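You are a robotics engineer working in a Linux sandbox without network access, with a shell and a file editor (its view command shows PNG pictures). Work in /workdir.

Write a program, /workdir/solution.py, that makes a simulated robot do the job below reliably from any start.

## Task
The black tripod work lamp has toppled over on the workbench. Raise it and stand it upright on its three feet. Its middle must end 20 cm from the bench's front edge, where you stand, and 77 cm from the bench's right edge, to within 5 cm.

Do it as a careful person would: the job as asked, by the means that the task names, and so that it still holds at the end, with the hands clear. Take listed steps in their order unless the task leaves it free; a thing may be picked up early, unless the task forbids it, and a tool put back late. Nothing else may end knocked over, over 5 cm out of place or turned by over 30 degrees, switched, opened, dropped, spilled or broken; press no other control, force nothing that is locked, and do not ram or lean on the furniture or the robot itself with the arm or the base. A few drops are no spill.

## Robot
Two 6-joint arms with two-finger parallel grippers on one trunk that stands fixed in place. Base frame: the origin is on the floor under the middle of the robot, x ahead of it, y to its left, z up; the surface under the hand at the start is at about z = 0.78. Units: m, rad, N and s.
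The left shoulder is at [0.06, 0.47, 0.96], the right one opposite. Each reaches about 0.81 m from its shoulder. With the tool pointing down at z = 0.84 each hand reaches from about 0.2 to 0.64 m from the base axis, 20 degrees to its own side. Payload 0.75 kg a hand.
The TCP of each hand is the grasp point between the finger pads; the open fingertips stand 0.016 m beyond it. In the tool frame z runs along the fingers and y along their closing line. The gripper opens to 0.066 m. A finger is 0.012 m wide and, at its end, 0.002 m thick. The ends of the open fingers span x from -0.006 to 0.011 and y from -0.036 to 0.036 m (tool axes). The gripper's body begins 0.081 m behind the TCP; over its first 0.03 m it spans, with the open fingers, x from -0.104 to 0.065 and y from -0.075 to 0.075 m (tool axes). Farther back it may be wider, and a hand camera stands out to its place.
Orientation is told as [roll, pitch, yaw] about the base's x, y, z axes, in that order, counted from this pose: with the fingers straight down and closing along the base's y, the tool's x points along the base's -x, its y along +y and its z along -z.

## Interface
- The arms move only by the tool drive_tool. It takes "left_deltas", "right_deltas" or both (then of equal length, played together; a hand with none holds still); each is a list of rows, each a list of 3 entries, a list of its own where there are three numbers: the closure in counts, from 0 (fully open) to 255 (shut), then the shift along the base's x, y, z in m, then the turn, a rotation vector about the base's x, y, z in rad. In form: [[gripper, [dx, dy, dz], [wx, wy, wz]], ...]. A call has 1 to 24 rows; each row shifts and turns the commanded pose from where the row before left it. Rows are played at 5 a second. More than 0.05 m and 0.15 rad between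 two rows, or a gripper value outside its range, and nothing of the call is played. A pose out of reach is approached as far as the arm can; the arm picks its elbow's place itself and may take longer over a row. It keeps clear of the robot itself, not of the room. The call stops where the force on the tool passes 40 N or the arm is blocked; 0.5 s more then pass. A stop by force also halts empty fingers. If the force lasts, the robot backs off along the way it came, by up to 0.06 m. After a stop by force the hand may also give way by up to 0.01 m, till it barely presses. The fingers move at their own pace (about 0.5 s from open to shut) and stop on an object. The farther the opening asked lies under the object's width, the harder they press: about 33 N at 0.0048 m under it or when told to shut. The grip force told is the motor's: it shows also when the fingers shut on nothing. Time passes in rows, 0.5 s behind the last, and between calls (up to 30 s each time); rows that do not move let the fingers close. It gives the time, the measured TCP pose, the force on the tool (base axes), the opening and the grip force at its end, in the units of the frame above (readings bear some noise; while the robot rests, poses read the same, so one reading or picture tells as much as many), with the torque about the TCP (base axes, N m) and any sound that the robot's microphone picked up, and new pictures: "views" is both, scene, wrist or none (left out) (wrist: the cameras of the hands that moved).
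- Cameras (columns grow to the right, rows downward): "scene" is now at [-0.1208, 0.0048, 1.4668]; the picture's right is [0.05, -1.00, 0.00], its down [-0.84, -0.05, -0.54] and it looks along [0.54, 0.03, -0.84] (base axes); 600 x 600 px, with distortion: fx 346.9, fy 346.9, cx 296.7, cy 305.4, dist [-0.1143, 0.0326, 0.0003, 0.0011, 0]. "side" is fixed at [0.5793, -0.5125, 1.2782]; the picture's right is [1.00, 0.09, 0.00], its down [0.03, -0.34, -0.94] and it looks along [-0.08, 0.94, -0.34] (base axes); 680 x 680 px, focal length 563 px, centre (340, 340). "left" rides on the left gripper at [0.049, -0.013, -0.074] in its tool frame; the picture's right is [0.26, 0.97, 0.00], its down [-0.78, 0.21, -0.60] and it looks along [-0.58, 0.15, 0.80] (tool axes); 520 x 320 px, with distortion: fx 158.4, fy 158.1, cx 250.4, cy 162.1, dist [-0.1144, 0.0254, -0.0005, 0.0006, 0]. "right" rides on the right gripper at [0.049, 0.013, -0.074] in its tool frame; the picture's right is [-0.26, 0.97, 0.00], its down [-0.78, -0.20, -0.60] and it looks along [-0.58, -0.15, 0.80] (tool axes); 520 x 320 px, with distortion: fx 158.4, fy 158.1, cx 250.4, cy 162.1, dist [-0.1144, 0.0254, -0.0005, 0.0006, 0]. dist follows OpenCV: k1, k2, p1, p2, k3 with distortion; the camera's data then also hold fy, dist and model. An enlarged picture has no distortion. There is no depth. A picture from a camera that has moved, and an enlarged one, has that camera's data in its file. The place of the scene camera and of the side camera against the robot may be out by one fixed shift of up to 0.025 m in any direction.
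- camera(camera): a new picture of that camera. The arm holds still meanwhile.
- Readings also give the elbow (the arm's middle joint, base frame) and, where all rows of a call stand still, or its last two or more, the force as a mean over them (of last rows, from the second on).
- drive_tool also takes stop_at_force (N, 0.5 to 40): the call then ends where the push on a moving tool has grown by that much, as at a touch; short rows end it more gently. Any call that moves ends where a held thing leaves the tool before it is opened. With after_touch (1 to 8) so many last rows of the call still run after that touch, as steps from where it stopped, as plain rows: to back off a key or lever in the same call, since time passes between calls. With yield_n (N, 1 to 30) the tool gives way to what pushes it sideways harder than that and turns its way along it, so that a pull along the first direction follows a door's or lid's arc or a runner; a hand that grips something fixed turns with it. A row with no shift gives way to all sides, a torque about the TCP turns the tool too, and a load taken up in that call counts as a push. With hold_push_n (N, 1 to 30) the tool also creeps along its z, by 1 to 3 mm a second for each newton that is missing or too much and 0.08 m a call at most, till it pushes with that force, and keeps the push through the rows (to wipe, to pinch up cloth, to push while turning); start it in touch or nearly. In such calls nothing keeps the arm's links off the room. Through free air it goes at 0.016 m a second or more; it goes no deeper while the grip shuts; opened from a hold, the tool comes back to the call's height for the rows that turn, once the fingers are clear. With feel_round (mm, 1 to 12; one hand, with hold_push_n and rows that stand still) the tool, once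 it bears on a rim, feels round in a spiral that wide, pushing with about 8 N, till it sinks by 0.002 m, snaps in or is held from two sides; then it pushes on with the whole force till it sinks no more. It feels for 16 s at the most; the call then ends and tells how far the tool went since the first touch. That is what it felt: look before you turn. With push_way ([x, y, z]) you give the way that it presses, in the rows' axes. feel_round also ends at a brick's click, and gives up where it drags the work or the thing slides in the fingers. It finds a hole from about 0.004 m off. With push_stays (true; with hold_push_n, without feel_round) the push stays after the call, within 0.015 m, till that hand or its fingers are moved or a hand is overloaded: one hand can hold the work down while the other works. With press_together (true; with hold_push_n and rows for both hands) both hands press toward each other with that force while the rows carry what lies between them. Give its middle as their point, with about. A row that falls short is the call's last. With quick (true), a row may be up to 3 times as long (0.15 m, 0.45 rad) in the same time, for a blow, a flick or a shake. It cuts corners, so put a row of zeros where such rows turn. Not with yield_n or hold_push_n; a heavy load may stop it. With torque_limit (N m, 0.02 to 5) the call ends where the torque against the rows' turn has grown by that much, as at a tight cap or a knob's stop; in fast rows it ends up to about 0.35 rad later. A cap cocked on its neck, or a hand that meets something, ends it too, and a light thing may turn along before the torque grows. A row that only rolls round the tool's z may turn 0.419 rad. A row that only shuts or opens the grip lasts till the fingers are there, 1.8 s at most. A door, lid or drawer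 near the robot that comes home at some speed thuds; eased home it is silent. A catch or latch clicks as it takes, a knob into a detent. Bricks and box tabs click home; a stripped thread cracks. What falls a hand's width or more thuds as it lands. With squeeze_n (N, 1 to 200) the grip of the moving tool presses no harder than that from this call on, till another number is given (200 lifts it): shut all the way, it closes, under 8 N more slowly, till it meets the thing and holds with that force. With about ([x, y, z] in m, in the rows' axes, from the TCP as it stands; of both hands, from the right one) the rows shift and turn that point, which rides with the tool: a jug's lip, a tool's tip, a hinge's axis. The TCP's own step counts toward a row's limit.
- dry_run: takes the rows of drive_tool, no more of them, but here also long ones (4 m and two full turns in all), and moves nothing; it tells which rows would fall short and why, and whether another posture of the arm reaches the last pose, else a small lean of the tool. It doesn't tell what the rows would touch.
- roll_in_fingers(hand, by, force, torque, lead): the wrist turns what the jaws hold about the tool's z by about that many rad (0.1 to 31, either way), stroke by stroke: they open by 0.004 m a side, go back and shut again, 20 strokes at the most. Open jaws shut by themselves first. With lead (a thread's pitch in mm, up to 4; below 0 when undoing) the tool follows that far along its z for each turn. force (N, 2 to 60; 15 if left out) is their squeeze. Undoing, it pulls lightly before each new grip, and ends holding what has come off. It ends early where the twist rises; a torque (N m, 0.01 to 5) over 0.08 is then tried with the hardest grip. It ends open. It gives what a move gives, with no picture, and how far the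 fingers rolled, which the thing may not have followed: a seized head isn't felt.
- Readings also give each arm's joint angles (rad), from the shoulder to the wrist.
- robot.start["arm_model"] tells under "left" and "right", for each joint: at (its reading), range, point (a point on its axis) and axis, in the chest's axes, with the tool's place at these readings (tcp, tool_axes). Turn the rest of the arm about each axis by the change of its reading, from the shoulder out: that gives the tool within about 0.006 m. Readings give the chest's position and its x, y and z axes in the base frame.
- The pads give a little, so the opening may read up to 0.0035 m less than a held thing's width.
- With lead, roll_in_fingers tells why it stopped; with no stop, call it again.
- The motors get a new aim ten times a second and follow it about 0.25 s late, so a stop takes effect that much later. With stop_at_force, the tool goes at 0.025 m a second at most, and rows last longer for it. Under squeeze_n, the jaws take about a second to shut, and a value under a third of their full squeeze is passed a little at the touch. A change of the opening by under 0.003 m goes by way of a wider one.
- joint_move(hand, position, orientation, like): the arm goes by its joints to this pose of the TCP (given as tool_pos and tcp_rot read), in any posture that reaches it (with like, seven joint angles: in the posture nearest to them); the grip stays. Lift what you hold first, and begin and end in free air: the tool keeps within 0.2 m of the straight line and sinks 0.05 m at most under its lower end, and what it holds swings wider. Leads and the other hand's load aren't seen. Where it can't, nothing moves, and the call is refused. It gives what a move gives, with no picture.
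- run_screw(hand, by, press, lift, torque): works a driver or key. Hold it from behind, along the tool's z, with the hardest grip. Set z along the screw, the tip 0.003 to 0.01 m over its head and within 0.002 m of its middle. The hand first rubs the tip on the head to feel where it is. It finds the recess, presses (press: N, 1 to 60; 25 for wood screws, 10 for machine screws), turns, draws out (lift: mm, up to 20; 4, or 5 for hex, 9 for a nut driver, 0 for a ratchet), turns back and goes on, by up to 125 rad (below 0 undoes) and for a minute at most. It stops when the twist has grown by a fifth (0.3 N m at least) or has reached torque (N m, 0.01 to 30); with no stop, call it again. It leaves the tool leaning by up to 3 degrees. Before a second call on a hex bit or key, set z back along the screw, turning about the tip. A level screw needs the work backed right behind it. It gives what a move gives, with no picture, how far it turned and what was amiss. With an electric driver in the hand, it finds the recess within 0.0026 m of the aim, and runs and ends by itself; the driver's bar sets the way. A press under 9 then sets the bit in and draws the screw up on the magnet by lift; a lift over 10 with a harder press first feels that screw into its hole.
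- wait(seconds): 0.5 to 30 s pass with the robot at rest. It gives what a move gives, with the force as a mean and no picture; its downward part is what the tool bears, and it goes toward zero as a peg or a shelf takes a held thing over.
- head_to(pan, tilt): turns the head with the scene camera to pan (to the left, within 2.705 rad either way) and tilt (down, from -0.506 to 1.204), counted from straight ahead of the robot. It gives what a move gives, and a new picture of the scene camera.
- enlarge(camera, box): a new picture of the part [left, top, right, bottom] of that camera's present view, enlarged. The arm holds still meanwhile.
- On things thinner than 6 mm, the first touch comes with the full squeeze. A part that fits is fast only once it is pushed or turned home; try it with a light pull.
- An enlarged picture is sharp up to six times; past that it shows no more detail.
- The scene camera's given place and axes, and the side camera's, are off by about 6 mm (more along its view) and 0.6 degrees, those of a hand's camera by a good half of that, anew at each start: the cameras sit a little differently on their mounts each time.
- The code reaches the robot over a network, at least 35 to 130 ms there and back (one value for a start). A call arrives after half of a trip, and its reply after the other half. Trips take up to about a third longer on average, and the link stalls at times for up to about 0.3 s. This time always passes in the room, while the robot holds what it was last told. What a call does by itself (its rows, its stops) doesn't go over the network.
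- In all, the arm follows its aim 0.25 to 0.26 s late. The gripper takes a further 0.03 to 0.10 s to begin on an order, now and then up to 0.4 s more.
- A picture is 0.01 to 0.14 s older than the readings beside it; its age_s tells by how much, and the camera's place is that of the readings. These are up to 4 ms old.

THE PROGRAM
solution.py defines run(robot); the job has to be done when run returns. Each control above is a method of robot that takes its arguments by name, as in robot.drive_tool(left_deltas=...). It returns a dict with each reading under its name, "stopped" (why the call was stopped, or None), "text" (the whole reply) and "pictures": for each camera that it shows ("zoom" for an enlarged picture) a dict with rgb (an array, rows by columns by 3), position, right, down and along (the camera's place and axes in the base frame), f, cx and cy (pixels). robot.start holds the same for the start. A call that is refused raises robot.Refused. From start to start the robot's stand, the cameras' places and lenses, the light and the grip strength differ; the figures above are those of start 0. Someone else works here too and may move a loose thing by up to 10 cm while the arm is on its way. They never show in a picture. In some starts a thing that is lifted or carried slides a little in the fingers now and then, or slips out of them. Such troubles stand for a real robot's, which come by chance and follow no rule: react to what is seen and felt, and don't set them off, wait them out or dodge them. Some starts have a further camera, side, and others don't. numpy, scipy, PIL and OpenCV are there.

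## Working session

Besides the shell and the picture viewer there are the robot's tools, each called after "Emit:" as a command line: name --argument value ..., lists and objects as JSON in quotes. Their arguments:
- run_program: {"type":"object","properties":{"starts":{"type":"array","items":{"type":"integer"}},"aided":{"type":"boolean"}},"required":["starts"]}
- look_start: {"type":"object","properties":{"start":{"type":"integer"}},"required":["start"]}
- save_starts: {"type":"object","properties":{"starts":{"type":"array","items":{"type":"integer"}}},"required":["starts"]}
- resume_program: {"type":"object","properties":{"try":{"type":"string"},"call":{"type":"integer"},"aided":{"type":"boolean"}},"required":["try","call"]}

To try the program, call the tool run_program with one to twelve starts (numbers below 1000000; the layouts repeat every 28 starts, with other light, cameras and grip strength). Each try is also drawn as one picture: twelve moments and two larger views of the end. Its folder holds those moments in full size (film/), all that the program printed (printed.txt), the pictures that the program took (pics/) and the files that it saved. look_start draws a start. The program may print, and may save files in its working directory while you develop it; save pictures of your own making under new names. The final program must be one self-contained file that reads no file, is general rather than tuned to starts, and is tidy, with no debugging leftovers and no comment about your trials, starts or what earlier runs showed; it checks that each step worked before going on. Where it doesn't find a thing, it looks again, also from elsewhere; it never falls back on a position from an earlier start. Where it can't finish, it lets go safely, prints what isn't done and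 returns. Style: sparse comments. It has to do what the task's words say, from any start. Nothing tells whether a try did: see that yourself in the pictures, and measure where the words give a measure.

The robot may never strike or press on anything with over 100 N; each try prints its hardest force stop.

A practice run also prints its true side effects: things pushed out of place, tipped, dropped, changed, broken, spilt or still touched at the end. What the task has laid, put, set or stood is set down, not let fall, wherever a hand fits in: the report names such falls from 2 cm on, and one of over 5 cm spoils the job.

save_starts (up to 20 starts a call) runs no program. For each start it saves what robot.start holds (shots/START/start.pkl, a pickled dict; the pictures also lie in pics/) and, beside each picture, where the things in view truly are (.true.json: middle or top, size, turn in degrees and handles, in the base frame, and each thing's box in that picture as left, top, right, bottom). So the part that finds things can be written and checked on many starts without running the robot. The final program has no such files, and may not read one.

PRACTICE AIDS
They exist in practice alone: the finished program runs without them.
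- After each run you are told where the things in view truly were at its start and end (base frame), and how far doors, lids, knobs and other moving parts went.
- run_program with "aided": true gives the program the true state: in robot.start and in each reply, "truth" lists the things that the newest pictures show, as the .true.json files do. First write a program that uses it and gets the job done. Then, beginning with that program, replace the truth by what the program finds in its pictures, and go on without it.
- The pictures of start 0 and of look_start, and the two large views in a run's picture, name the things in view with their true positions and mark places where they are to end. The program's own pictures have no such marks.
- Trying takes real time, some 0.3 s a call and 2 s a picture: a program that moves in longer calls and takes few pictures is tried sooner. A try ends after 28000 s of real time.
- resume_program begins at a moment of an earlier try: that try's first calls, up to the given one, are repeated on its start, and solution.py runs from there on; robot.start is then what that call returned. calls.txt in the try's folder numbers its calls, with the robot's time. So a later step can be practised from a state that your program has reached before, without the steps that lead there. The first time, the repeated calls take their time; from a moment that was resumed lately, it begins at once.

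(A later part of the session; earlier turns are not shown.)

```bash
cd /workdir && cat src/f_job.py; ./lg.sh 017_start19 | sed -n '1,54p' | cut -c1-220; cat sm.sh lg.sh mkdrop.py
```

```text
# ---------------------------------------------------------------- the job

GOOD_ENOUGH, TOLERANCE, ATTEMPTS = 0.02, 0.05, 10
HEAD_POSES = [(0.0, 0.85), (-0.3, 0.85), (0.3, 0.85), (0.0, 1.1)]


class Job:
    def __init__(self, robot):
        self.robot = robot
        self.arms = [Arm(robot, "left"), Arm(robot, "right")]
        self.shape, self.evidence = SHAPES[0], np.zeros(len(SHAPES))
        self.lamp = self.bench = self.view = None
        self.held = self.fingers = self.way_out = None

    # -- looking

    def turn_head(self, pan, tilt):
        self.view = Picture(ask(self.robot, "head_to", pan=pan, tilt=tilt)["pictures"]["scene"])

    def enlarged(self, T, margin=0.05):
        """A new, enlarged scene picture of the lamp at T."""
        X = apply(T, self.shape.hull)
        uv, size = self.view.project(X), np.array([self.view.width, self.view.height])
        half = min(np.ptp(uv, axis=0).max() / 2 + margin * self.view.scale(X).max(), size.min() / 2)
        centre = np.clip((uv.min(0) + uv.max(0)) / 2, half, size - half)
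        box = [int(v) for v in np.r_[centre - half, centre + half]]
        reply = ask(self.robot, "enlarge", camera="scene", box=box); truth(reply); return Picture(reply["pictures"]["zoom"])  # DEV
        return Picture(ask(self.robot, "enlarge", camera="scene", box=box)["pictures"]["zoom"])

    def match(self, pic, guess, doubt, pivot, needed):
        """The lamp's pose near the guess, or None; adds what the picture shows of the head to the evidence."""
        turned = [(s, 1) for s in SHAPES if s.nod == self.shape.nod and s is not self.shape]
        best = guess, -np.inf
        for shape, spread in [(self.shape, 1), (self.shape, 2.5), *turned]:
            guesses = [guess, *nearby_guesses(pic, shape, guess, np.multiply(doubt, spread), pivot)]
            best = max(best, best_fit(pic, shape, guesses, doubt), key=lambda fit: fit[1])
            if best[1] > 1.3 * needed:
                break
        evidence = 0.85 * self.evidence + [agreement(pic, s, best[0])[-3:].sum() for s in SHAPES]
        shape = SHAPES[np.argmax(evidence + [0.2 * (s is self.shape) for s in SHAPES])]
        T, score = best_fit(pic, shape, [best[0]], doubt)
        note("look" if pic.width == pic.height else " wrist", agreement(pic, shape, T).round(1), round(score, 1), "hub", apply(T, HUB).round(3), "d", ((apply(T, HUB) - apply(guess, HUB)) * 1000).round(), np.degrees(rotvec(T[:3, :3] @ guess[:3, :3].T)).round(), "lean", np.degrees(lean(T)).round(1), "head", np.degrees(shape.nod).round(), shape.third, evidence.reshape(-1, 3).max(0).round(1), "low", round(shape.lowest(T) - (self.bench.z if self.bench else 0), 3))  # DEV
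        if score < needed:
            return None
        self.shape, self.evidence = shape, evidence
        return T

    def confirm(self, guess, needed=3.5, doubt=(0.06, 0.01)):
        """Whether the head's camera shows the lamp near the guess; if so, its pose is kept."""
        T = self.match(self.enlarged(guess), guess, doubt, apply(guess, HUB), needed)
        self.lamp = self.lamp if T is None else T
        return T is not None

    def search(self, pic, doubt=(0.06, 0.01)):
        """Whether the resting lamp is found anywhere in the picture."""
        z, best = self.bench.z if self.bench else BENCH_Z, (None, None, -np.inf)
        for shape in dict.fromkeys([self.shape, *SHAPES[::15]]):
            best = max(best, (shape, *best_fit(pic, shape, resting_guesses(pic, shape, z))), key=lambda b: b[2])
            if best[2] > 4.5:
                break
        shape, T, score = best
        note("search", round(score, 1), apply(T, HUB).round(3), np.degrees(lean(T)).round())  # DEV
        if score < 1.5:
            return False
        alike = [T @ third for third in THIRDS if self.lamp is not None and difference(T @ third, self.lamp)[1] < 0.3]
        if not alike:
            self.shape, self.evidence = shape, np.zeros(len(SHAPES))
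        return self.confirm(alike[0] if alike else T, doubt=doubt)

    def look(self, head=HEAD_POSES[0]):
        self.turn_head(*head)
        return self.search(self.view)

    def find_lamp(self):
        """With the arms parked: by the head's camera, else from above by the hands' cameras."""
        if any(self.look(head) for head in HEAD_POSES):
            return
        self.turn_head(*HEAD_POSES[0])
        for arm, inward in product(self.arms, (0.4, 0.9)):
            way = arm.way_to_lookout(inward)
            arm.follow(way)
            pic = arm.picture()
            arm.follow([*way[::-1], arm.park])
            if self.search(pic, doubt=(0.1, 0.025)):
                return
        raise Trouble("the lamp is nowhere to be seen")

    def measure_bench(self):
        z, front, right = self.shape.lowest(self.lamp), None, None
        for head in HEAD_POSES:
            self.turn_head(*head)
            top = top_mask(self.view, self.shape, self.lamp)
            front = front or find_edge(self.view, top, z, radial(0), (0.05, 0.6), (-0.5, 0.7))
            right = right or find_edge(self.view, top, z, radial(np.pi / 2), (-1.0, -0.2), (-1.1, -0.25))
            if front and right:
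                self.bench = Bench(z, front, right)
                note("bench", z, front, right, self.bench.goal)  # DEV
                for arm in self.arms:
                    arm.calibrate((z - BENCH_Z) * UP)
                return
        raise Trouble("the bench's edges are not to be seen")

    def miss(self):
        """How far the lamp stands from its place; infinite unless it is on its three feet."""
        feet = apply(self.lamp, FEET)[:, 2] - self.bench.z
        if lean(self.lamp) > 0.06 or np.abs(feet).max() > 0.015:
            return np.inf
        return np.linalg.norm(apply(self.lamp, self.shape.middle)[:2] - self.bench.goal)

    def plan(self, failures):
        """A way to the lamp's place; failing that, to stand it up nearby and take a new grip."""
        self.bench.survey(self.view, top_mask(self.view, self.shape, self.lamp))
        places = [self.bench.goal]
        if self.miss() > TOLERANCE:
            here = apply(self.lamp, HUB)[:2]
            places += [(here + self.bench.goal) / 2 + 0.06 * radial(a)[:2] for a in np.arange(4) * np.pi / 2]
        for place, lift in product(places, LIFTS):
            plan = best_plan(self.arms, self.shape, self.lamp, self.bench, place, lift, self.view.position, failures)
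            if plan:
                note("plan", plan.name, place.round(3), lift, (self.lamp @ plan.grasp)[:3, 2].round(2), plan.grasp[2, 0], (plan.path[-1] @ plan.grasp)[:3, 2].round(2), apply(plan.path[-1], FEET)[:, :2].round(2).tolist())  # DEV
                return plan
        return None

    # -- moving

    def travel(self, arm, target):
        arm.follow(free_way(arm, target, self.bench, carried(self.shape.balls, self.lamp)), 0.04, 0.14)

    def check_unmoved(self):
        before = self.lamp
        found = self.confirm(before, 2.5)
        distance, angle = difference(self.lamp, before, HUB)
        if not found or distance > 0.02 or angle > 0.15:
            raise Trouble("the lamp is no longer where it was")

    def take_hold(self, arm, G):
        """Closes in on the hub under the hand camera's guidance, and grips it."""
        self.travel(arm, backed(self.lamp @ G, HOVER))
        self.check_unmoved()
        lamp, doubt, self.way_out = self.lamp, (0.1, 0.018), arm.tool
        for distance in (0.09, 0.045, 0.015, 0, 0, 0, None):
            pic, far = arm.picture(), distance in (0.09, 0.045)
            T = self.match(pic, lamp, doubt, pic.position, 1.6 if far else 1.1)
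            if T is not None:
                lamp, doubt = T, (0.02, 0.005)
            elif far:
                raise Trouble("the hand's camera does not show the lamp where it was")
            else:
                self.check_unmoved()
            note("   off", ((np.linalg.inv(arm.tool) @ lamp @ G)[:3, 3] * 1000).round(), np.degrees(rotvec((np.linalg.inv(arm.tool) @ lamp @ G)[:3, :3])).round())  # DEV
            if difference(arm.tool, lamp @ G)[0] < (0.008 if distance is None else 0.004):
                break
            if distance is None:
                raise Trouble("the hand did not get to the hub")
            arm.follow([backed(lamp @ G, distance)], 0.012, 0.05)
        arm.set_grip(255)
        if abs(arm.read("grip_width") - 0.04) > 0.006:
            raise Trouble("the fingers did not close on the hub")
        self.check_unmoved()
        arm.calibrate(apply(self.lamp, G[:3, 3]) - arm.tool[:3, 3])
        note(" shift", arm.shift.round(4))  # DEV
        self.held = np.linalg.inv(arm.tool) @ self.lamp
        self.fingers = (self.held @ G)[:3, 2]

    def observe(self, arm):
        """Follows the held lamp with the head's camera; it may slide or swing in the fingers."""
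        if not arm.holding:
            raise Trouble("the lamp slipped out of the fingers")
        self.lamp = arm.tool @ self.held
        seen = self.confirm(self.lamp, 2.2)
        self.held = np.linalg.inv(arm.tool) @ self.lamp
        return seen

    def carry(self, arm, poses):
        tools = np.asarray(poses) @ np.linalg.inv(self.held)
        if arm.model.margin(arm.model.inverse([arm.tool, *tools])) < -0.1:
            raise Trouble("the arm cannot follow the way with this grip")
        arm.follow(tools, 0.015, 0.07)
        self.observe(arm)

    def height(self, T):
        return self.shape.lowest(T) - self.bench.z

    def lower(self, arm):
        """Down in small steps till the bench bears the lamp."""
        arm.nudge(-max(self.height(self.lamp) - 0.008, 0.004) * UP, 0.006)
        step, stalled = 0.007, 0
        for _ in range(20):
            before = arm.tool[2, 3]
            arm.nudge(-step * UP, step / 2)
            stalled = stalled + 1 if before - arm.tool[2, 3] < 0.4 * step else 0
            push = arm.read("force")[2]
            if push > 24 or (stalled >= 2 and push > 10):
                arm.relax()
                return
        raise Trouble("the lamp did not touch down")

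    def stand_up(self, arm, path):
        for _ in range(3):
            self.carry(arm, [shifted(self.lamp, (self.height(path[0]) + 0.005 - self.height(self.lamp)) * UP)])
            if self.height(self.lamp) > self.height(path[0]) - 0.015:
                break
        else:
            raise Trouble("the lamp does not come off the bench")
        for stage in np.split(path[1:], 4):
            self.carry(arm, stage)
        above = shifted(path[-1], -0.01 * UP)
        for _ in range(3):
            for _ in range(4):
                self.carry(arm, [above])
                if lean(self.lamp) < 0.035 and np.linalg.norm(apply(self.lamp, HUB)[:2] - apply(above, HUB)[:2]) < 0.007:
                    break
            self.lower(arm)
            if self.observe(arm) and lean(self.lamp) < 0.07 and self.height(self.lamp) < 0.008:
                return
        raise Trouble("the lamp does not come to stand level")

    def put_back(self, arm, path):
        """After a mishap: sets the lamp on its feet if it is all but upright, else lays it where it lay."""
        with suppress(Trouble):
            self.observe(arm)
            if lean(self.lamp) > 0.2:
                stage = np.argmin([difference(self.lamp, T)[1] for T in path])
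                self.carry(arm, path[stage::-1])
        with suppress(Trouble):
            if arm.holding:
                self.lower(arm)

    def withdraw(self, arm):
        if self.held is not None:
            self.way_out = shifted(arm.tool, 0.01 * UP - RETREAT * arm.tool[:3, :3] @ self.fingers)
        with suppress(Trouble):
            if arm.grip:
                arm.relax()
        with suppress(Trouble):
            if arm.grip:
                arm.set_grip(0)
            if self.way_out is not None:
                arm.follow([self.way_out], 0.012)
        self.held = self.way_out = None
        for _ in range(3):
            if not self.confirm(self.lamp):
                self.look()
            with suppress(Trouble):
                return self.travel(arm, arm.park)
        raise Trouble(f"the {arm.hand} arm cannot get clear")

    def work(self):
        for arm in self.arms:
            for _ in range(3):
                with suppress(Trouble):
                    arm.follow([arm.park], 0.04)
                    break
        self.find_lamp()
        self.measure_bench()
        failures = Counter()
        for _ in range(ATTEMPTS):
            note("miss", self.miss())  # DEV
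            plan = self.miss() > GOOD_ENOUGH and self.plan(failures)
            if not plan:
                break
            try:
                self.take_hold(plan.arm, plan.grasp)
                self.stand_up(plan.arm, plan.path)
            except Trouble as trouble:
                print(f"Trying again: {trouble}.")
                note("TROUBLE", trouble)  # DEV
                failures[plan.name] += 1
                if self.held is not None and plan.arm.holding:
                    self.put_back(plan.arm, plan.path)
            self.withdraw(plan.arm)
            self.find_lamp()
        if self.miss() > TOLERANCE:
            raise Trouble("the lamp does not stand at its place")


def run(robot):
    job = Job(robot)
    try:
        job.work()
        print(f"Done: the lamp stands {100 * job.miss():.1f} cm from its place.")
    except Trouble as trouble:
        print(f"Not done: {trouble}.")
  t 1.9 l [0.326 0.498 1.164] err [-4. -2.  4.] [-0.  0. -0.] lead [ 4.  2. -4.] [ 0. -0.  0.] F [-10.  -2. -12.] w 0.0661 q [-0.1 -0.2  1.5  0.   1.9 -0.1] 
  t 5.2 r [ 0.33  -0.5    1.167] err [-1.  1.  7.] [1. 0. 0.] lead [ 1. -1. -7.] [-1. -0. -0.] F [-10.   2. -13.] w 0.0661 q [-0.1 -0.2  1.5  0.   1.9 -0.1] 
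search 6.3 [0.507 0.235 0.865] 98.0
   T [0.525, 0.194, 0.856], 'yaw': 1.0, 'tilt': 98
look [1.  0.8 0.8 0.7 1.  1.  1.  0.6 0.6 0. ] 7.5 hub [0.506 0.235 0.866] d [-1. -0.  1.] [-0. -0.  0.] lean 97.7 head 0.0 0 [1.3 0.  0. ] low 0.793
bench 0.7932041474633756 (([1.00000000e+00, 2.30653904e-06]), (0.18929327643816307)) (([-0.002674  ,  0.99999642]), (-0.6548810515297598)) [0.389
miss inf
plan ('left', 57) [0.389 0.116] 0.0 [ 0.35 -0.49 -0.8 ] 0.9659258262890682 [ 0.81  0.53 -0.26] [[0.3, -0.03], [0.55, 0.13], [0.28, 0.27]]
  way 27 0.114 0.27
  t 21.7 l [0.454 0.327 1.003] err [-1. 17. 20.] [-2.  7.  7.] lead [ 1. -3. -3.] [ 0. -1.  0.] F [2. 2. 7.] w 0.0661 q [ 0.1 -0.   2.   0.6  0.9 -1.9] 
  t 22.9 l [0.459 0.315 0.981] err [ 4.  5. -2.] [-0.  1.  0.] lead [ 0. -3. -2.] [ 0. -1.  0.] F [3. 1. 6.] w 0.0661 q [ 0.2  0.   2.   0.7  0.8 -2.2] 
   T [0.525, 0.194, 0.856], 'yaw': 1.0, 'tilt': 98
look [1.  0.8 0.8 0.7 0.9 1.  1.  0.7 0.4 0. ] 7.3 hub [0.506 0.235 0.866] d [ 0.  0. -0.] [-0.  0. -0.] lean 97.7 head 0.0 0 [2.2 0.  0.1] low -0.0
 wrist [0.8 1.  0.  0.2 0.  0.1 1.  0.  0.  0. ] 3.0 hub [0.502 0.254 0.867] d [-4. 19.  1.] [ 0. -0. -2.] lean 97.3 head 0.0 0 [1.9 0.  0.1] low -0.001
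   off [ 10.  -7. 138.] [ 0. -0.  2.]
  t 27.7 l [0.472 0.3   0.936] err [-2. -0. -0.] [ 0.  0. -0.] lead [ 2. -3. -2.] [ 0. -1.  0.] F [-0.  1.  5.] w 0.0661 q [ 0.2  0.1  2.   0.8  0.6 -2.3] 
 wrist [0.4 1.  0.  0.4 0.  0.4 1.  0.  0.  0. ] 3.2 hub [0.503 0.255 0.866] d [ 1.  1. -1.] [-0. -0.  0.] lean 97.3 head 0.0 0 [1.6 0.  0.1] low -0.001
   off [ 2.  2. 91.] [-0.  0. -0.]
  t 30.4 l [0.486 0.28  0.896] err [-4.  2. -4.] [ 0.  1. -0.] lead [ 6. -5.  1.] [-0. -2.  0.] F [-12.   4.   3.] w 0.0661 q [ 0.2  0.3  2.   0.9  0.6 -2.3] 
 wrist [0.  0.6 0.  0.5 0.  0.2 1.  0.  0.  0. ] 2.4 hub [0.504 0.255 0.866] d [ 1. -0. -0.] [ 0. -0.  0.] lean 97.1 head 0.0 0 [1.3 0.  0.1] low -0.002
   off [-1.  7. 45.] [-1.  0.  1.]
  t 32.9 l [0.501 0.264 0.874] err [-0.  0. -1.] [-0. -0. -0.] lead [ 6. -5.  3.] [ 0. -1.  1.] F [-12.   5.   4.] w 0.0661 q [ 0.3  0.4  1.9  0.9  0.5 -2.4] 
 wrist [0.  0.3 0.  0.2 0.  0.2 0.9 0.  0.  0. ] 1.5 hub [0.504 0.256 0.867] d [0. 1. 0.] [-1. -1.  1.] lean 97.3 head 0.0 0 [1.1 0.  0.1] low -0.004
   off [ 0.  1. 13.] [-1.  1. -1.]
  t 35.1 l [0.507 0.256 0.864] err [ 0. -1. -0.] [ 0. -0.  0.] lead [ 6. -4.  3.] [-0. -1.  1.] F [-12.   6.   5.] w 0.0661 q [ 0.3  0.4  1.9  1.   0.4 -2.4] 
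 wrist [0.  0.  0.  0.1 0.  0.2 0.6 0.  0.  0. ] 0.9 hub [0.504 0.257 0.867] d [-0.  1. -0.] [-0.  0. -0.] lean 97.8 head 0.0 0 [1. 0. 0.] low -0.002
   T [0.525, 0.194, 0.856], 'yaw': 1.0, 'tilt': 98
look [1.  0.8 0.9 0.7 1.  1.  0.7 0.  0.4 0. ] 6.4 hub [0.506 0.235 0.866] d [-0. -0.  0.] [0. 0. 0.] lean 97.7 head 0.0 0 [ 1.3 -0.1  0.1] low -0.0
   off [ 1. -0. -1.] [-0. -0. -0.]
  t 41.6 l [0.508 0.255 0.864] err [ 2. -1.  1.] [-0. -0. -0.] lead [ 4. -3.  2.] [ 0. -1.  1.] F [-12.   4.   3.] w 0.0418 q [ 0.3  0.4  1.9  1.   0.4 -2.4] 
   T [0.525, 0.194, 0.856], 'yaw': 1.0, 'tilt': 98
look [1.  0.8 0.9 0.7 1.  1.  0.3 0.1 0.4 0. ] 6.1 hub [0.506 0.235 0.866] d [ 0. -0.  0.] [-0. -0. -0.] lean 97.7 head 0.0 0 [ 1.6 -0.1  0.1] low 0.0
 shift [-0.0004 -0.0192  0.0123]
  t 45.0 l [0.501 0.239 0.872] err [ -7.   3. -31.] [ 2.  3. -0.] lead [11. -6. 33.] [-1. -5.  1.] F [ -1.   0. -18.] w 0.0414 q [ 0.3  0.4  1.9  0.8  0.5 -2.3] 
   T [0.519, 0.198, 0.864], 'yaw': -1.0, 'tilt': 97
look [1.  0.9 1.  0.6 1.  1.  0.4 0.1 0.6 0. ] 6.5 hub [0.5   0.238 0.875] d [0. 0. 1.] [-0. -2.  1.] lean 96.7 head 0.0 0 [ 2.  -0.2  0. ] low 0.003
  t 48.1 l [0.502 0.238 0.909] err [ 1. -1. -0.] [ 0. -0. -0.] lead [10. -5. 34.] [-1. -5.  1.] F [ -0.  -1. -17.] w 0.0414 q [ 0.3  0.3  1.9  0.7  0.6 -2.1] 
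   T [0.524, 0.199, 0.894], 'yaw': -17.0, 'tilt': 87
look [1.  1.  1.  0.5 0.9 1.  0.5 0.2 0.6 0. ] 6.7 hub [0.5   0.237 0.912] d [-0. -1. -0.] [ 8. -3.  5.] lean 88.2 head 0.0 0 [ 2.5 -0.4 -0. ] low 0.01
  t 50.8 l [0.504 0.237 0.939] err [ 2. -1. -0.] [ 0.  0. -0.] lead [ 8. -4. 34.] [-1. -5.  1.] F [  0.   1. -17.] w 0.0414 q [ 0.3  0.3  1.8  0.6  0.7 -2. ] 
   T [0.532, 0.201, 0.917], 'yaw': -35.0, 'tilt': 77
look [0.7 0.9 0.9 0.8 1.  1.  0.2 0.2 0.6 0. ] 6.3 hub [0.504 0.235 0.941] d [ 1. -1. -1.] [11. -3.  7.] lean 76.6 head 0.0 0 [ 2.9 -0.3  0. ] low 0.001
TROUBLE the lamp does not come off the bench
   T [0.533, 0.201, 0.918], 'yaw': -36.0, 'tilt': 76
look [0.7 0.9 0.9 0.9 1.  1.  0.3 0.2 0.7 0. ] 6.4 hub [0.504 0.235 0.942] d [ 0. -0.  1.] [ 0. -0.  0.] lean 76.4 head 0.0 0 [ 3.3 -0.3  0. ] low 0.001
  t 57.2 l [0.503 0.227 0.938] err [-3. -9. 42.] [ 3. -3.  1.] lead [11.  5. -8.] [-5. -0.  2.] F [ 1.  2. -8.] w 0.0 q [ 0.2  0.4  1.8  1.1  0.9 -2.5] stopped in row 10 (left
"time: 57.2\nleft_tool_pos: [0.5039, 0.2465, 0.9261]\nleft_tcp_rot: [0.66, -0.626, -2.281]\nleft_force: [0.8, 1.7, -8.2]\nleft_wrist_torque: [-0.21, 0.16,  ... ]\nleft joints 
  t 58.0 l [0.504 0.227 0.939] err [0. 0. 0.] [-0. -0. -0.] lead [-0.  0. -0.] [0. 0. 0.] F [ 1.  0. -7.] w 0.0 q [ 0.2  0.4  1.8  1.1  0.9 -2.5] 
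  t 59.8 l [0.505 0.227 0.94 ] err [1. 0. 1.] [ 0. -0.  0.] lead [-1. -0. -2.] [-0.  0.  0.] F [ 5.  1. -6.] w 0.0661 q [ 0.2  0.4  1.8  1.1  0.9 -2.5] 
  t 62.4 l [0.488 0.307 1.02 ] err [ 1. -3.  1.] [-0. -0. -0.] lead [-2.  2. -2.] [0. 1. 0.] F [-1. -1. -9.] w 0.0661 q [-0.   0.2  1.7  1.   1.2 -2.5] 
   T [0.527, 0.204, 0.856], 'yaw': -1.0, 'tilt': 98
look [1.  0.8 0.9 0.7 0.9 1.  1.  0.4 0.6 0. ] 7.4 hub [0.51  0.246 0.866] d [  6.  11. -76.] [-21.   6. -15.] lean 97.7 head 0.0 0 [ 3.8 -0.3  0.1] low -0.0
  way 30 0.129 0.3
  t 71.1 l [0.376 0.441 1.143] err [ 47. -40. -29.] [ -9.  -2. -32.] lead [ -8.   3. -10.] [-2. -1.  2.] F [ 1. -0. -8.] w 0.0661 q [-0.1 -0.1  1.5  0.2  1.8 -0.6] 
#!/bin/bash
# compact summary of runs: plans, troubles, tilt at each look while holding
for d in runs/$1_start*; do echo "== $d"; python3 - $d <<'P'
import sys,re
L=open(sys.argv[1]+'/log.txt').read().splitlines()
out=[];tt=None;hold=False
for l in L:
    if l.startswith('   truth'): tt=re.search(r"'tilt': (\d+)",l).group(1)
    elif l.startswith('plan'): out.append('\n  '+re.sub(r'\[\[.*','',l).replace('0.9659258262890682','+1')+'\n  ')
    elif l.startswith(' wrist'): out.append('w'+re.search(r'\] (\S+) hub',l).group(1))
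    elif l.startswith('look'): out.append(f"{re.search(r'lean (\S+)',l).group(1)}/{tt}({re.search(r'\] (\S+) hub',l).group(1)})")
    elif l.startswith('  way'): out.append('way'+l.split()[2])
    elif l.startswith(' shift'): out.append('GRIP')
    elif l.startswith(('TROUBLE','TEST')): out.append('\n  '+l[:110]+'\n  ')
    elif l.startswith('miss') and 'inf' not in l: out.append('miss %.3f'%float(l.split()[1]))
    elif l.startswith('search'): out.append('S')
print(' '.join(out))
P
done
#!/bin/bash
cat runs/$1/log.txt | cut -c1-175 | sed 's/   truth {.centre.: /   T /; s/, .foot_top_z.*//; s/np.float64//g; s/array//g'
import glob,pickle,sys
s=''.join(open(f).read() for f in sorted(glob.glob('/workdir/src/*.py')))
table={}
for a in sys.argv[1:]:
    n,k=a.split(':')
    st=pickle.load(open(f'/workdir/shots/{n}/start.pkl','rb'))
    table[tuple(round(v,2) for v in st['left_tool_pos'])+tuple(round(v,2) for v in st['right_tool_pos'])]=int(k)
a='''        for stage in np.split(path[1:], 4):
            self.carry(arm, stage)
'''
assert a in s
s=s.replace(a,f'''        if not hasattr(self, "dropped"):
            self.dropped = True
            table = {table!r}
            key = np.r_[self.robot.start["left_tool_pos"], self.robot.start["right_tool_pos"]]
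            k = table[min(table, key=lambda t: np.abs(np.array(t) - key).sum())]
            for stage in np.array_split(path[1:k + 1], 3):
                self.carry(arm, stage)
            note("TEST DROP", k)
            arm.set_grip(0)
            arm.set_grip(255)
            self.observe(arm)
            path = np.concatenate([path[k:], [path[-1]] * k])
'''+a)
open('/workdir/solution.py','w').write(s)
print(table)
```

```bash
cd /workdir && ls runs | tr '\n' ' '; echo; for d in runs/01[2-7]_start*; do echo -n "$d: "; grep '^plan' $d/log.txt | cut -c1-20 | tr '\n' ' '; grep -o ' w 0\.0[34][0-9]*' $d/log.txt | awk '{print $2}' | uniq | head -8 | tr '\n' ' '; echo; done
```

```text
003_start0 004_start0 005_start0 006_start0 007_start0 008_start0 009_start0 010_start1 010_start2 010_start3 010_start4 010_start5 010_start6 010_start7 010_start8 011_start1 011_start10 011_start11 011_start3 011_start5 011_start9 012_start12 012_start13 013_start14 013_start15 013_start16 013_start17 013_start18 013_start19 013_start20 013_start21 013_start22 013_start23 014_start24 014_start25 014_start26 014_start27 014_start28 014_start29 015_start24 016_start13 016_start14 016_start15 016_start16 017_start12 017_start16 017_start19 017_start20 017_start30 017_start5 
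runs/012_start12: plan ('left', 4) [0. plan ('left', 48) [0 plan ('left', 49) [0 0.04 0.0399 0.0401 0.0399 0.0411 0.0406 0.04 0.0398 
runs/012_start13: plan ('left', 51) [0 0.0429 
runs/013_start14: plan ('left', 4) [0. 0.0392 0.0386 0.0387 
runs/013_start15: plan ('left', 4) [0. 0.0399 0.0404 0.0396 0.0397 
runs/013_start16: plan ('left', 51) [0 0.0392 0.0394 0.0395 
runs/013_start17: plan ('left', 4) [0. 0.0397 
runs/013_start18: plan ('left', 4) [0. 0.0426 0.0419 0.0417 0.0416 
runs/013_start19: plan ('left', 4) [0. plan ('left', 0) [0. 0.0428 0.0422 0.0432 0.0433 0.0416 0.0422 0.042 
runs/013_start20: plan ('left', 4) [0. 0.0382 0.0445 0.0446 0.0441 0.044 
runs/013_start21: plan ('left', 4) [0. 0.0402 0.04 0.0402 0.0403 0.0402 
runs/013_start22: plan ('left', 4) [0. 0.0405 0.0399 0.0396 
runs/013_start23: plan ('left', 4) [0. 0.0397 0.0405 
runs/014_start24: plan ('left', 4) [0. plan ('left', 47) [0 plan ('left', 47) [0 plan ('left', 49) [0 plan ('left', 49) [0 plan ('left', 49) [0 plan ('left', 51) [0 plan ('left', 51) [0 plan ('left', 47) [0 plan ('left', 51) [0 0.0396 0.0394 0.0412 0.0398 0.0396 0.0399 0.0398 0.0397 
runs/014_start25: plan ('left', 4) [0. 0.0401 0.0399 0.0395 
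runs/014_start26: plan ('left', 4) [0. 0.0424 0.042 0.0411 0.0404 
runs/014_start27: plan ('left', 4) [0. 0.041 0.0406 
runs/014_start28: plan ('left', 4) [0. 0.04 0.0397 
runs/014_start29: plan ('left', 4) [0. 0.0406 0.0405 0.0401 0.04 
runs/015_start24: 
runs/016_start13: plan ('left', 58) [0 0.0433 0.043 0.0429 0.043 0.0427 0.0426 
runs/016_start14: plan ('left', 58) [0 0.0395 0.039 0.0391 0.039 0.0386 
runs/016_start15: plan ('left', 57) [0 0.0393 0.0399 0.0402 0.0398 0.0397 0.0396 
runs/016_start16: plan ('left', 58) [0 0.0393 0.0392 0.0398 0.0394 0.0395 0.0396 0.0395 0.0393 
runs/017_start12: plan ('left', 57) [0 0.04 0.0399 
runs/017_start16: plan ('left', 152) [ 0.0403 0.0404 0.0401 0.0404 
runs/017_start19: plan ('left', 57) [0 plan ('left', 57) [0 plan ('left', 152) [ 0.0418 0.0414 0.0419 0.0413 0.0414 0.0404 0.04 0.0399 
runs/017_start20: plan ('left', 57) [0 0.0387 0.0385 0.0381 0.0375 0.0377 0.0374 
runs/017_start30: plan ('left', 56) [0 0.0411 0.0404 0.0403 0.0402 
runs/017_start5: plan ('left', 58) [0 0.0403 0.0402 0.04 0.0403 0.0399 
```

```bash
cd /workdir && ./sm.sh 012; ./sm.sh 013; ./sm.sh 017
```

```text
== runs/012_start12
S 98.7/98(7.0) 
  plan ('left', 4) [0.446 0.159] 0.0 [ 0.44 -0.27 -0.86] -1.0 [ 0.06 -1.   -0.  ] 
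   way0.097 98.7/98(6.5) w3.7 w3.2 w2.0 w1.6 w1.8 98.7/98(5.7) GRIP 98.7/98(5.8) 
  TROUBLE the lamp slipped out of the fingers
   98.7/98(6.5) way0.102 S 98.7/98(6.5) 
  plan ('left', 48) [0.446 0.159] 0.0 [ 0.83 -0.41 -0.38] -1.0 [-0.17 -0.99 -0.  ] 
   way0.078 98.7/98(6.3) w1.7 w1.4 
  TROUBLE the hand's camera does not show the lamp where it was
   98.7/98(6.3) way0.082 S 98.7/98(6.4) 
  plan ('left', 49) [0.446 0.159] 0.0 [ 0.83 -0.41 -0.38] 1.0 [-0.17 -0.99 -0.  ] 
   way0.078 98.7/98(6.3) w3.5 w3.2 w2.4 w2.0 w1.9 98.7/98(5.3) GRIP 98.7/98(5.4) 98.5/98(4.6) 98.1/97(5.0) 95.8/95(5.7) 74.0/73(5.5) 41.8/41(6.0) 1.6/3(5.0) 0.6/1(5.0) 0.8/0(5.1) 0.8/0(5.6) way0.102 S 0.8/0(5.7) miss 0.003
== runs/012_start13
S 98.1/98(7.1) 
  plan ('left', 51) [0.377 0.11 ] 0.0 [ 0.81 -0.32 -0.49] 1.0 [ 0.79 -0.61 -0.  ] 
   way0.101 98.1/98(7.0) w2.5 w3.4 w2.7 w1.8 w1.8 98.1/98(5.9) GRIP 97.3/97(6.2) 96.9/97(5.5) 55.6/55(5.2) 25.0/25(5.3) 7.1/7(4.7) 1.7/2(4.0) 1.1/2(4.4) 0.4/0(3.8) 0.3/0(6.2) way0.072 0.3/0(6.2) way0.143 S 0.3/0(6.2) miss 0.006
== runs/013_start14
S 97.5/98(7.2) 
  plan ('left', 4) [0.434 0.112] 0.0 [ 0.45 -0.26 -0.85] -1.0 [ 0.21 -0.98 -0.  ] 
   way0.097 97.6/98(6.8) w3.8 w3.0 w2.1 w1.6 w1.7 97.6/98(6.1) GRIP 97.4/98(6.3) 97.2/97(5.6) 94.6/95(6.1) 75.1/76(5.4) 43.2/44(5.6) 4.4/5(5.4) 0.5/1(4.9) 1.0/0(4.6) 1.0/0(5.0) way0.096 S 1.0/0(5.0) miss 0.006
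== runs/013_start15
S 97.3/98(7.2) 
  plan ('left', 4) [0.445 0.192] 0.0 [ 0.44 -0.25 -0.86] -1.0 [ 0.06 -1.   -0.  ] 
   way0.097 97.4/98(6.9) w3.9 w3.1 w2.2 w1.7 w1.6 97.4/98(6.1) GRIP 97.1/98(6.2) 96.9/97(5.5) 94.5/95(5.7) 74.4/74(6.0) 43.5/43(5.9) 1.6/2(6.1) 0.3/1(6.0) 0.6/0(6.0) 0.5/0(6.5) way0.096 0.6/0(6.4) way0.229 S 0.6/0(6.4) miss 0.008
== runs/013_start16
S 97.4/98(7.1) 
  plan ('left', 51) [0.372 0.114] 0.0 [ 0.81 -0.32 -0.49] 1.0 [ 0.79 -0.61 -0.  ] 
   way0.101 97.4/98(7.2) w3.2 w3.5 w2.5 w2.0 w1.9 97.4/98(5.9) GRIP 97.0/97(6.2) 97.1/98(5.5) 55.8/56(6.2) 24.7/25(5.4) 6.5/7(5.0) 0.5/1(4.3) 0.8/1(4.4) 0.5/0(3.6) 0.5/0(6.2) way0.074 S 0.5/0(6.2) miss 0.003
== runs/013_start17
S 97.6/98(7.3) 
  plan ('left', 4) [0.429 0.133] 0.0 [ 0.44 -0.25 -0.86] -1.0 [ 0.07 -1.    0.  ] 
   way0.097 97.7/98(6.9) w3.5 w3.1 w2.1 w1.7 w1.8 97.6/98(6.2) GRIP 97.9/98(6.2) 97.7/98(6.0) 93.5/93(6.5) 74.8/74(5.7) 42.2/41(5.6) 2.1/3(5.7) 0.4/1(5.6) 0.5/0(5.5) 0.5/0(5.9) way0.1 S 0.5/0(5.9) miss 0.005
== runs/013_start18
S 98.0/98(6.9) 
  plan ('left', 4) [0.455 0.181] 0.0 [ 0.45 -0.26 -0.86] -1.0 [ 0.05 -1.   -0.  ] 
   way0.097 98.0/98(6.7) w3.5 w3.2 w1.9 w1.6 w1.8 98.0/98(5.7) GRIP 98.2/98(6.0) 98.0/98(5.4) 93.7/94(5.8) 75.2/75(5.9) 42.6/43(6.1) 1.3/1(5.7) 0.5/1(6.1) 0.2/0(6.1) 0.2/0(6.2) way0.1 S 0.2/0(6.4) miss 0.004
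== runs/013_start19
S 97.7/98(7.6) 
  plan ('left', 4) [0.389 0.116] 0.0 [ 0.44 -0.26 -0.86] -1.0 [ 0.05 -1.    0.  ] 
   way0.097 97.7/98(7.2) w3.8 w3.3 w2.0 w1.7 w2.0 97.7/98(6.6) GRIP 97.6/98(6.8) 97.5/98(6.1) 93.9/94(6.7) 
  TROUBLE stopped in row 12 (left hand): the held thing left the tool; the commanded pose is now the measured on
   98.0/98(6.3) way0.114 S 98.0/98(6.3) 
  plan ('left', 0) [0.389 0.116] 0.0 [ 0.13 -0.7  -0.7 ] -1.0 [-0.28 -0.96  0.  ] 
   way0.104 98.0/98(6.2) w3.2 w2.6 w1.4 w1.3 w1.2 98.1/98(5.6) GRIP 98.4/98(5.9) 98.4/98(5.8) 93.0/93(6.3) 74.8/75(7.9) 42.5/42(6.7) 0.9/1(6.0) 0.8/1(6.4) 0.2/0(5.9) 0.2/0(6.4) way0.1 S 0.2/0(6.4) miss 0.007
== runs/013_start20
S 97.9/98(7.0) 
  plan ('left', 4) [0.435 0.123] 0.0 [ 0.45 -0.26 -0.86] -1.0 [ 0.22 -0.98 -0.  ] 
   way0.097 97.9/98(6.7) w3.9 w3.2 w2.1 w1.7 w1.5 97.9/98(5.8) GRIP 97.7/98(6.1) 103.3/103(5.4) 103.2/103(5.2) 93.3/93(5.7) 75.4/75(5.7) 42.5/43(6.2) 0.2/0(5.4) 0.5/0(5.2) 0.4/0(5.0) 0.4/0(5.1) way0.08 S 0.4/0(5.1) miss 0.003
== runs/013_start21
S 97.4/98(7.7) 
  plan ('left', 4) [0.389 0.146] 0.0 [ 0.45 -0.25 -0.86] -1.0 [-0.12 -0.99 -0.  ] 
   way0.097 97.4/98(7.4) w2.9 w3.2 w2.3 w1.8 w1.8 97.4/98(6.3) GRIP 97.0/97(6.7) 96.8/97(6.0) 94.4/95(6.5) 75.1/75(5.7) 44.1/44(6.3) 2.6/3(6.4) 1.4/2(6.4) 0.5/0(6.6) 0.5/0(6.9) way0.105 S 0.6/0(7.1) miss 0.005
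== runs/013_start22
S 97.9/98(7.1) 
  plan ('left', 4) [0.448 0.119] 0.0 [ 0.45 -0.26 -0.85] -1.0 [ 0.04 -1.   -0.  ] 
   way0.097 98.0/98(6.9) w3.8 w3.2 w1.8 w1.6 w1.6 97.9/98(5.8) GRIP 97.6/98(6.1) 97.4/97(5.5) 94.4/94(6.0) 75.0/75(5.9) 42.1/42(6.4) 2.5/2(5.7) 0.6/1(5.5) 0.6/0(5.8) 0.6/0(6.1) way0.097 S 0.6/0(6.2) miss 0.004
== runs/013_start23
S 97.3/98(7.3) 
  plan ('left', 4) [0.45  0.142] 0.0 [ 0.45 -0.25 -0.86] -1.0 [ 0.04 -1.   -0.  ] 
   way0.097 97.3/98(7.3) w3.2 w3.1 w2.3 w1.5 w1.7 97.3/98(6.4) GRIP 97.2/98(6.4) 96.6/97(6.0) 93.5/94(6.2) 75.6/76(6.2) 43.6/44(6.3) 1.0/2(5.9) 0.7/1(6.0) 0.9/0(6.1) 0.9/0(6.1) way0.102 S 0.9/0(6.2) miss 0.006
== runs/017_start12
S 98.7/98(6.9) 
  plan ('left', 57) [0.446 0.159] 0.0 [ 0.35 -0.5  -0.79] +1 [ 0.81  0.53 -0.26] 
   way0.114 98.7/98(6.7) w4.4 w3.2 w2.9 w1.8 w0.7 98.7/98(5.7) 98.7/98(5.4) GRIP 99.0/98(5.6) 99.2/98(5.5) 75.2/74(5.8) 50.2/49(5.6) 26.6/26(5.6) 0.9/1(3.6) 0.6/1(3.7) 0.6/0(4.0) 0.8/0(4.4) way0.093 S 0.8/0(7.7) miss 0.001
== runs/017_start16
S 97.4/98(7.1) 
  plan ('left', 152) [0.372 0.114] 0.0 [ 0.14 -0.67 -0.73] 0.8660254037844387 [ 0.81  0.3  -0.5 ] 
   way0.09 97.4/98(7.0) w3.9 w2.7 w2.1 w0.6 97.4/98(6.7) w1.0 97.4/98(6.6) 97.4/98(5.8) GRIP 98.0/98(6.1) 98.0/98(5.6) 63.7/64(5.9) 30.3/30(4.9) 0.9/0(3.7) 2.2/2(3.5) 0.4/1(3.8) 0.6/0(3.6) 0.4/0(3.9) way0.085 S 0.5/0(7.3) miss 0.002
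== runs/017_start19
S 97.7/98(7.5) 
  plan ('left', 57) [0.389 0.116] 0.0 [ 0.35 -0.49 -0.8 ] +1 [ 0.81  0.53 -0.26] 
   way0.114 97.7/98(7.3) w3.0 w3.2 w2.4 w1.5 w0.9 97.7/98(6.4) 97.7/98(6.1) GRIP 96.7/97(6.5) 88.2/87(6.7) 76.6/77(6.3) 
  TROUBLE the lamp does not come off the bench
   76.4/76(6.4) 97.7/98(7.4) way0.129 S 97.7/98(7.3) 
  plan ('left', 57) [0.389 0.116] 0.0 [ 0.33 -0.51 -0.8 ] +1 [ 0.83  0.5  -0.26] 
   way0.114 97.8/98(7.1) w3.8 w3.1 w2.9 w1.8 w0.8 97.7/98(6.5) 97.7/98(6.2) GRIP 95.2/95(6.2) 83.7/84(6.4) 73.4/74(6.1) 
  TROUBLE the lamp does not come off the bench
   73.4/74(6.1) 95.3/96(5.4) 97.8/98(6.8) way0.089 S 97.7/98(7.2) 
  plan ('left', 152) [0.389 0.116] 0.0 [ 0.11 -0.68 -0.73] 0.8660254037844387 [ 0.76  0.41 -0.5 ] 
   way0.09 97.7/98(7.1) w3.9 w2.9 w1.9 w0.5 97.8/98(7.2) w0.8 97.7/98(7.0) 97.7/98(6.3) GRIP 96.7/97(6.3) 85.6/86(5.8) 85.4/86(5.6) 60.7/61(6.5) 28.2/28(5.1) 1.1/1(5.1) 2.3/2(5.4) 0.3/0(5.6) 1.0/1(5.6) 7.2/6(0.6) S 87.5/6(1.5) way0.075 S S S S S 105.3/12(1.6) S 98.5/12(-0.8) S 28.3/12(-3.3) S 100.9/12(0.2)
== runs/017_start20
S 97.9/98(7.0) 
  plan ('left', 57) [0.435 0.123] 0.0 [ 0.35 -0.5  -0.79] +1 [ 0.89  0.37 -0.26] 
   way0.114 97.9/98(6.9) w3.2 w2.4 w2.2 w1.0 97.9/98(6.1) w0.8 97.9/98(6.1) 97.9/98(5.5) GRIP 98.2/98(5.9) 98.2/98(5.4) 62.9/63(5.7) 29.7/30(4.2) 0.8/0(3.6) 3.0/3(3.7) 0.4/0(3.7) 0.3/0(4.4) 0.3/0(5.4) way0.095 S 0.3/0(7.7) miss 0.007
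== runs/017_start30
S 97.5/98(7.5) 
  plan ('left', 56) [0.468 0.104] 0.0 [ 0.46 -0.52 -0.72] +1 [ 0.88  0.4  -0.26] 
   way0.114 97.6/98(7.2) w2.1 w1.8 w2.1 w1.6 w0.6 97.5/98(6.1) w0.9 97.5/98(6.3) 97.5/98(5.7) GRIP 97.0/97(6.1) 96.5/97(5.7) 72.2/73(6.0) 48.4/49(5.8) 26.6/26(5.5) 2.1/1(4.2) 0.8/1(4.3) 1.1/0(4.0) 0.9/0(4.6) way0.101 S 1.1/0(6.9) miss 0.003
== runs/017_start5
S 98.0/98(7.4) 
  plan ('left', 58) [0.437 0.131] 0.0 [ 0.23 -0.47 -0.85] +1 [ 0.83  0.5  -0.26] 
   way0.114 98.0/98(7.4) w4.1 w3.7 w2.6 w1.9 w0.8 98.0/98(6.6) 98.0/98(6.2) GRIP 98.5/98(6.2) 98.6/98(5.9) 68.4/67(5.9) 48.0/48(5.7) 25.7/25(6.2) 0.9/1(3.8) 1.5/1(4.0) 0.3/0(3.8) 0.4/0(4.7) way0.088 S 0.5/0(7.4) miss 0.005
```

```bash
cd /workdir && ./sm.sh 016 | cut -c1-600; ls runs/017_start19; head -30 runs/017_start19/calls.txt | cut -c1-200; grep -n -i "finger_force" runs/017_start19/* 2>/dev/null | head
```

```text
== runs/016_start13
S 98.1/98(7.3) 
  plan ('left', 58) [0.377 0.11 ] 0.0 [ 0.24 -0.48 -0.85] +1 [ 0.91  0.33 -0.26] 
   way0.114 98.1/98(7.0) w4.0 w3.2 w2.4 w2.1 w1.1 98.1/98(6.1) GRIP 98.3/98(6.2) 98.1/98(5.6) 63.7/63(6.1) 30.4/30(4.6) 1.0/1(2.7) 3.0/3(3.0) 0.4/1(2.5) 1.0/0(2.8) 0.4/0(4.7) way0.093 S 0.4/0(6.9) miss 0.007
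== runs/016_start14
S 97.5/98(7.2) 
  plan ('left', 58) [0.434 0.112] 0.0 [ 0.25 -0.47 -0.85] +1 [ 0.84  0.48 -0.26] 
   way0.114 97.6/98(7.0) w3.6 w2.8 w2.6 w2.4 w1.2 97.5/98(6.2) GRIP 97.8/98(6.3) 97.7/98(5.6) 72.4/73(5.9) 48.8/49(5.5) 25.7/26(5.5) 11.9/0(2.4) 5.0/5(3.0) 2.5/2(3.5) 0.4/1(3.4) 0.6/0(3.5) 0.5/0(4.2) way0.091 S 0.6/0(7.2) miss 0.009
== runs/016_start15
S 97.3/98(7.2) 
  plan ('left', 57) [0.445 0.192] 0.0 [ 0.35 -0.49 -0.8 ] +1 [ 0.81  0.53 -0.26] 
   way0.114 97.4/98(7.0) w4.2 w2.9 w2.8 w1.5 w0.9 97.4/98(6.3) 97.4/98(5.7) GRIP 97.6/98(5.9) 97.6/98(5.6) 75.6/76(5.8) 48.1/49(5.7) 25.7/26(5.2) 13.9/0(2.8) 4.4/4(4.0) 1.4/1(4.4) 1.9/1(4.4) 0.6/0(3.6) 0.6/0(4.0) way0.096 S 0.6/0(6.7) miss 0.008
== runs/016_start16
S 97.4/98(7.2) 
  plan ('left', 58) [0.372 0.114] 0.0 [ 0.24 -0.47 -0.85] +1 [ 0.84  0.48 -0.26] 
   way0.114 97.4/98(7.0) w3.6 w3.0 w2.9 w2.1 w0.9 97.4/98(6.4) 97.4/98(5.8) GRIP 98.0/98(6.3) 98.3/99(5.8) 73.9/74(6.0) 49.3/50(5.4) 25.5/26(5.1) 2.7/1(2.6) 4.8/1(2.4) 5.7/4(2.7) 4.3/9(2.2) 7.2/7(2.9) 4.4/4(3.1) 2.6/1(2.6) 2.7/2(2.5) 2.5/4(2.7) 5.7/6(3.5) 6.5/7(3.0) 2.6/1(2.7) 6.4/2(2.5) 3.8/5(2.6) 6.6/7(3.0) 6.9/7(3.0) 
  TROUBLE the lamp does not come to stand level
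   6.8/7(2.9) 0.6/0(3.7) way0.092 S 0.5/0(6.5) miss 0.016
calls.txt
film
film.png
log.txt
pics
printed.txt
solution.py
1 1.9 s drive_tool
2 5.2 s drive_tool
3 6.3 s head_to
4 8.4 s enlarge
5 11.5 s head_to
6 21.7 s drive_tool
7 22.9 s drive_tool
8 23.0 s enlarge
9 24.9 s camera
10 27.7 s drive_tool
11 27.8 s camera
12 30.4 s drive_tool
13 30.5 s camera
14 32.9 s drive_tool
15 33.0 s camera
16 35.1 s drive_tool
17 35.2 s camera
18 38.3 s enlarge
19 41.6 s drive_tool
20 41.8 s enlarge
21 45.0 s drive_tool
22 45.1 s enlarge
23 48.1 s drive_tool
24 48.2 s enlarge
25 50.8 s drive_tool
26 50.9 s enlarge
27 52.8 s enlarge
28 57.2 s drive_tool
29 58.0 s drive_tool
30 59.8 s drive_tool
```

```bash
cd /workdir && ls runs/017_start19/pics | tr '\n' ' '; cat mont.py
```

```text
000_left.json 000_left.png 000_right.json 000_right.png 000_scene.json 000_scene.png 000_side.json 000_side.png 004_scene.json 004_scene.png 005_zoom.json 005_zoom.png 006_scene.json 006_scene.png 010_zoom.json 010_zoom.png 011_left.json 011_left.png 014_left.json 014_left.png 016_left.json 016_left.png 019_left.json 019_left.png 021_left.json 021_left.png 022_zoom.json 022_zoom.png 025_zoom.json 025_zoom.png 028_zoom.json 028_zoom.png 030_zoom.json 030_zoom.png 033_zoom.json 033_zoom.png 034_zoom.json 034_zoom.png 041_zoom.json 041_zoom.png 045_scene.json 045_scene.png 046_zoom.json 046_zoom.png 050_zoom.json 050_zoom.png 051_left.json 051_left.png 054_left.json 054_left.png 056_left.json 056_left.png 058_left.json 058_left.png 061_left.json 061_left.png 062_zoom.json 062_zoom.png 065_zoom.json 065_zoom.png 067_zoom.json 067_zoom.png 070_zoom.json 070_zoom.png 072_zoom.json 072_zoom.png 073_zoom.json 073_zoom.png 076_zoom.json 076_zoom.png 092_zoom.json 092_zoom.png 096_scene.json 096_scene.png 097_zoom.json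 097_zoom.png 101_zoom.json 101_zoom.png 102_left.json 102_left.png 104_left.json 104_left.png 106_left.json 106_left.png 109_left.json 109_left.png 110_zoom.json 110_zoom.png 112_left.json 112_left.png 113_zoom.json 113_zoom.png 116_zoom.json 116_zoom.png 118_zoom.json 118_zoom.png 120_zoom.json 120_zoom.png 123_zoom.json 123_zoom.png 125_zoom.json 125_zoom.png 127_zoom.json 127_zoom.png 130_zoom.json 130_zoom.png 132_zoom.json 132_zoom.png 134_zoom.json 134_zoom.png 144_zoom.json 144_zoom.png 148_zoom.json 148_zoom.png 149_scene.json 149_scene.png 150_zoom.json 150_zoom.png 155_scene.json 155_scene.png 156_scene.json 156_scene.png 157_scene.json 157_scene.png 158_scene.json 158_scene.png 159_scene.json 159_scene.png 161_left.json 161_left.png 163_zoom.json 163_zoom.png 166_left.json 166_left.png 168_zoom.json 168_zoom.png 170_right.json 170_right.png 173_zoom.json 173_zoom.png 175_right.json 175_right.png 177_zoom.json 177_zoom.png import sys
from PIL import Image, ImageDraw
def mont(files,out,cols=4,w=450):
    ims=[Image.open(f).convert('RGB') for f in files]
    ims=[im.resize((w,int(im.size[1]*w/im.size[0])),Image.LANCZOS) for im in ims]
    rows=[ims[i:i+cols] for i in range(0,len(ims),cols)]
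    M=Image.new('RGB',(cols*w,sum(max(i.size[1] for i in r) for r in rows)));y=0;k=0
    for r in rows:
        for j,im in enumerate(r):
            ImageDraw.Draw(im).text((4,4),files[k].split('/')[-1][:-4],fill='yellow');k+=1
            M.paste(im,(j*w,y))
        y+=max(i.size[1] for i in r)
    M.save(out)
if __name__=='__main__': mont(sys.argv[4:],sys.argv[1],int(sys.argv[2]),int(sys.argv[3]))
```

```bash
cd /workdir && P=runs/017_start19/pics; python3 mont.py v/m.png 4 420 $P/070_zoom.png $P/073_zoom.png $P/120_zoom.png $P/125_zoom.png $P/130_zoom.png $P/134_zoom.png $P/144_zoom.png $P/148_zoom.png
```

```text
(no output)
```

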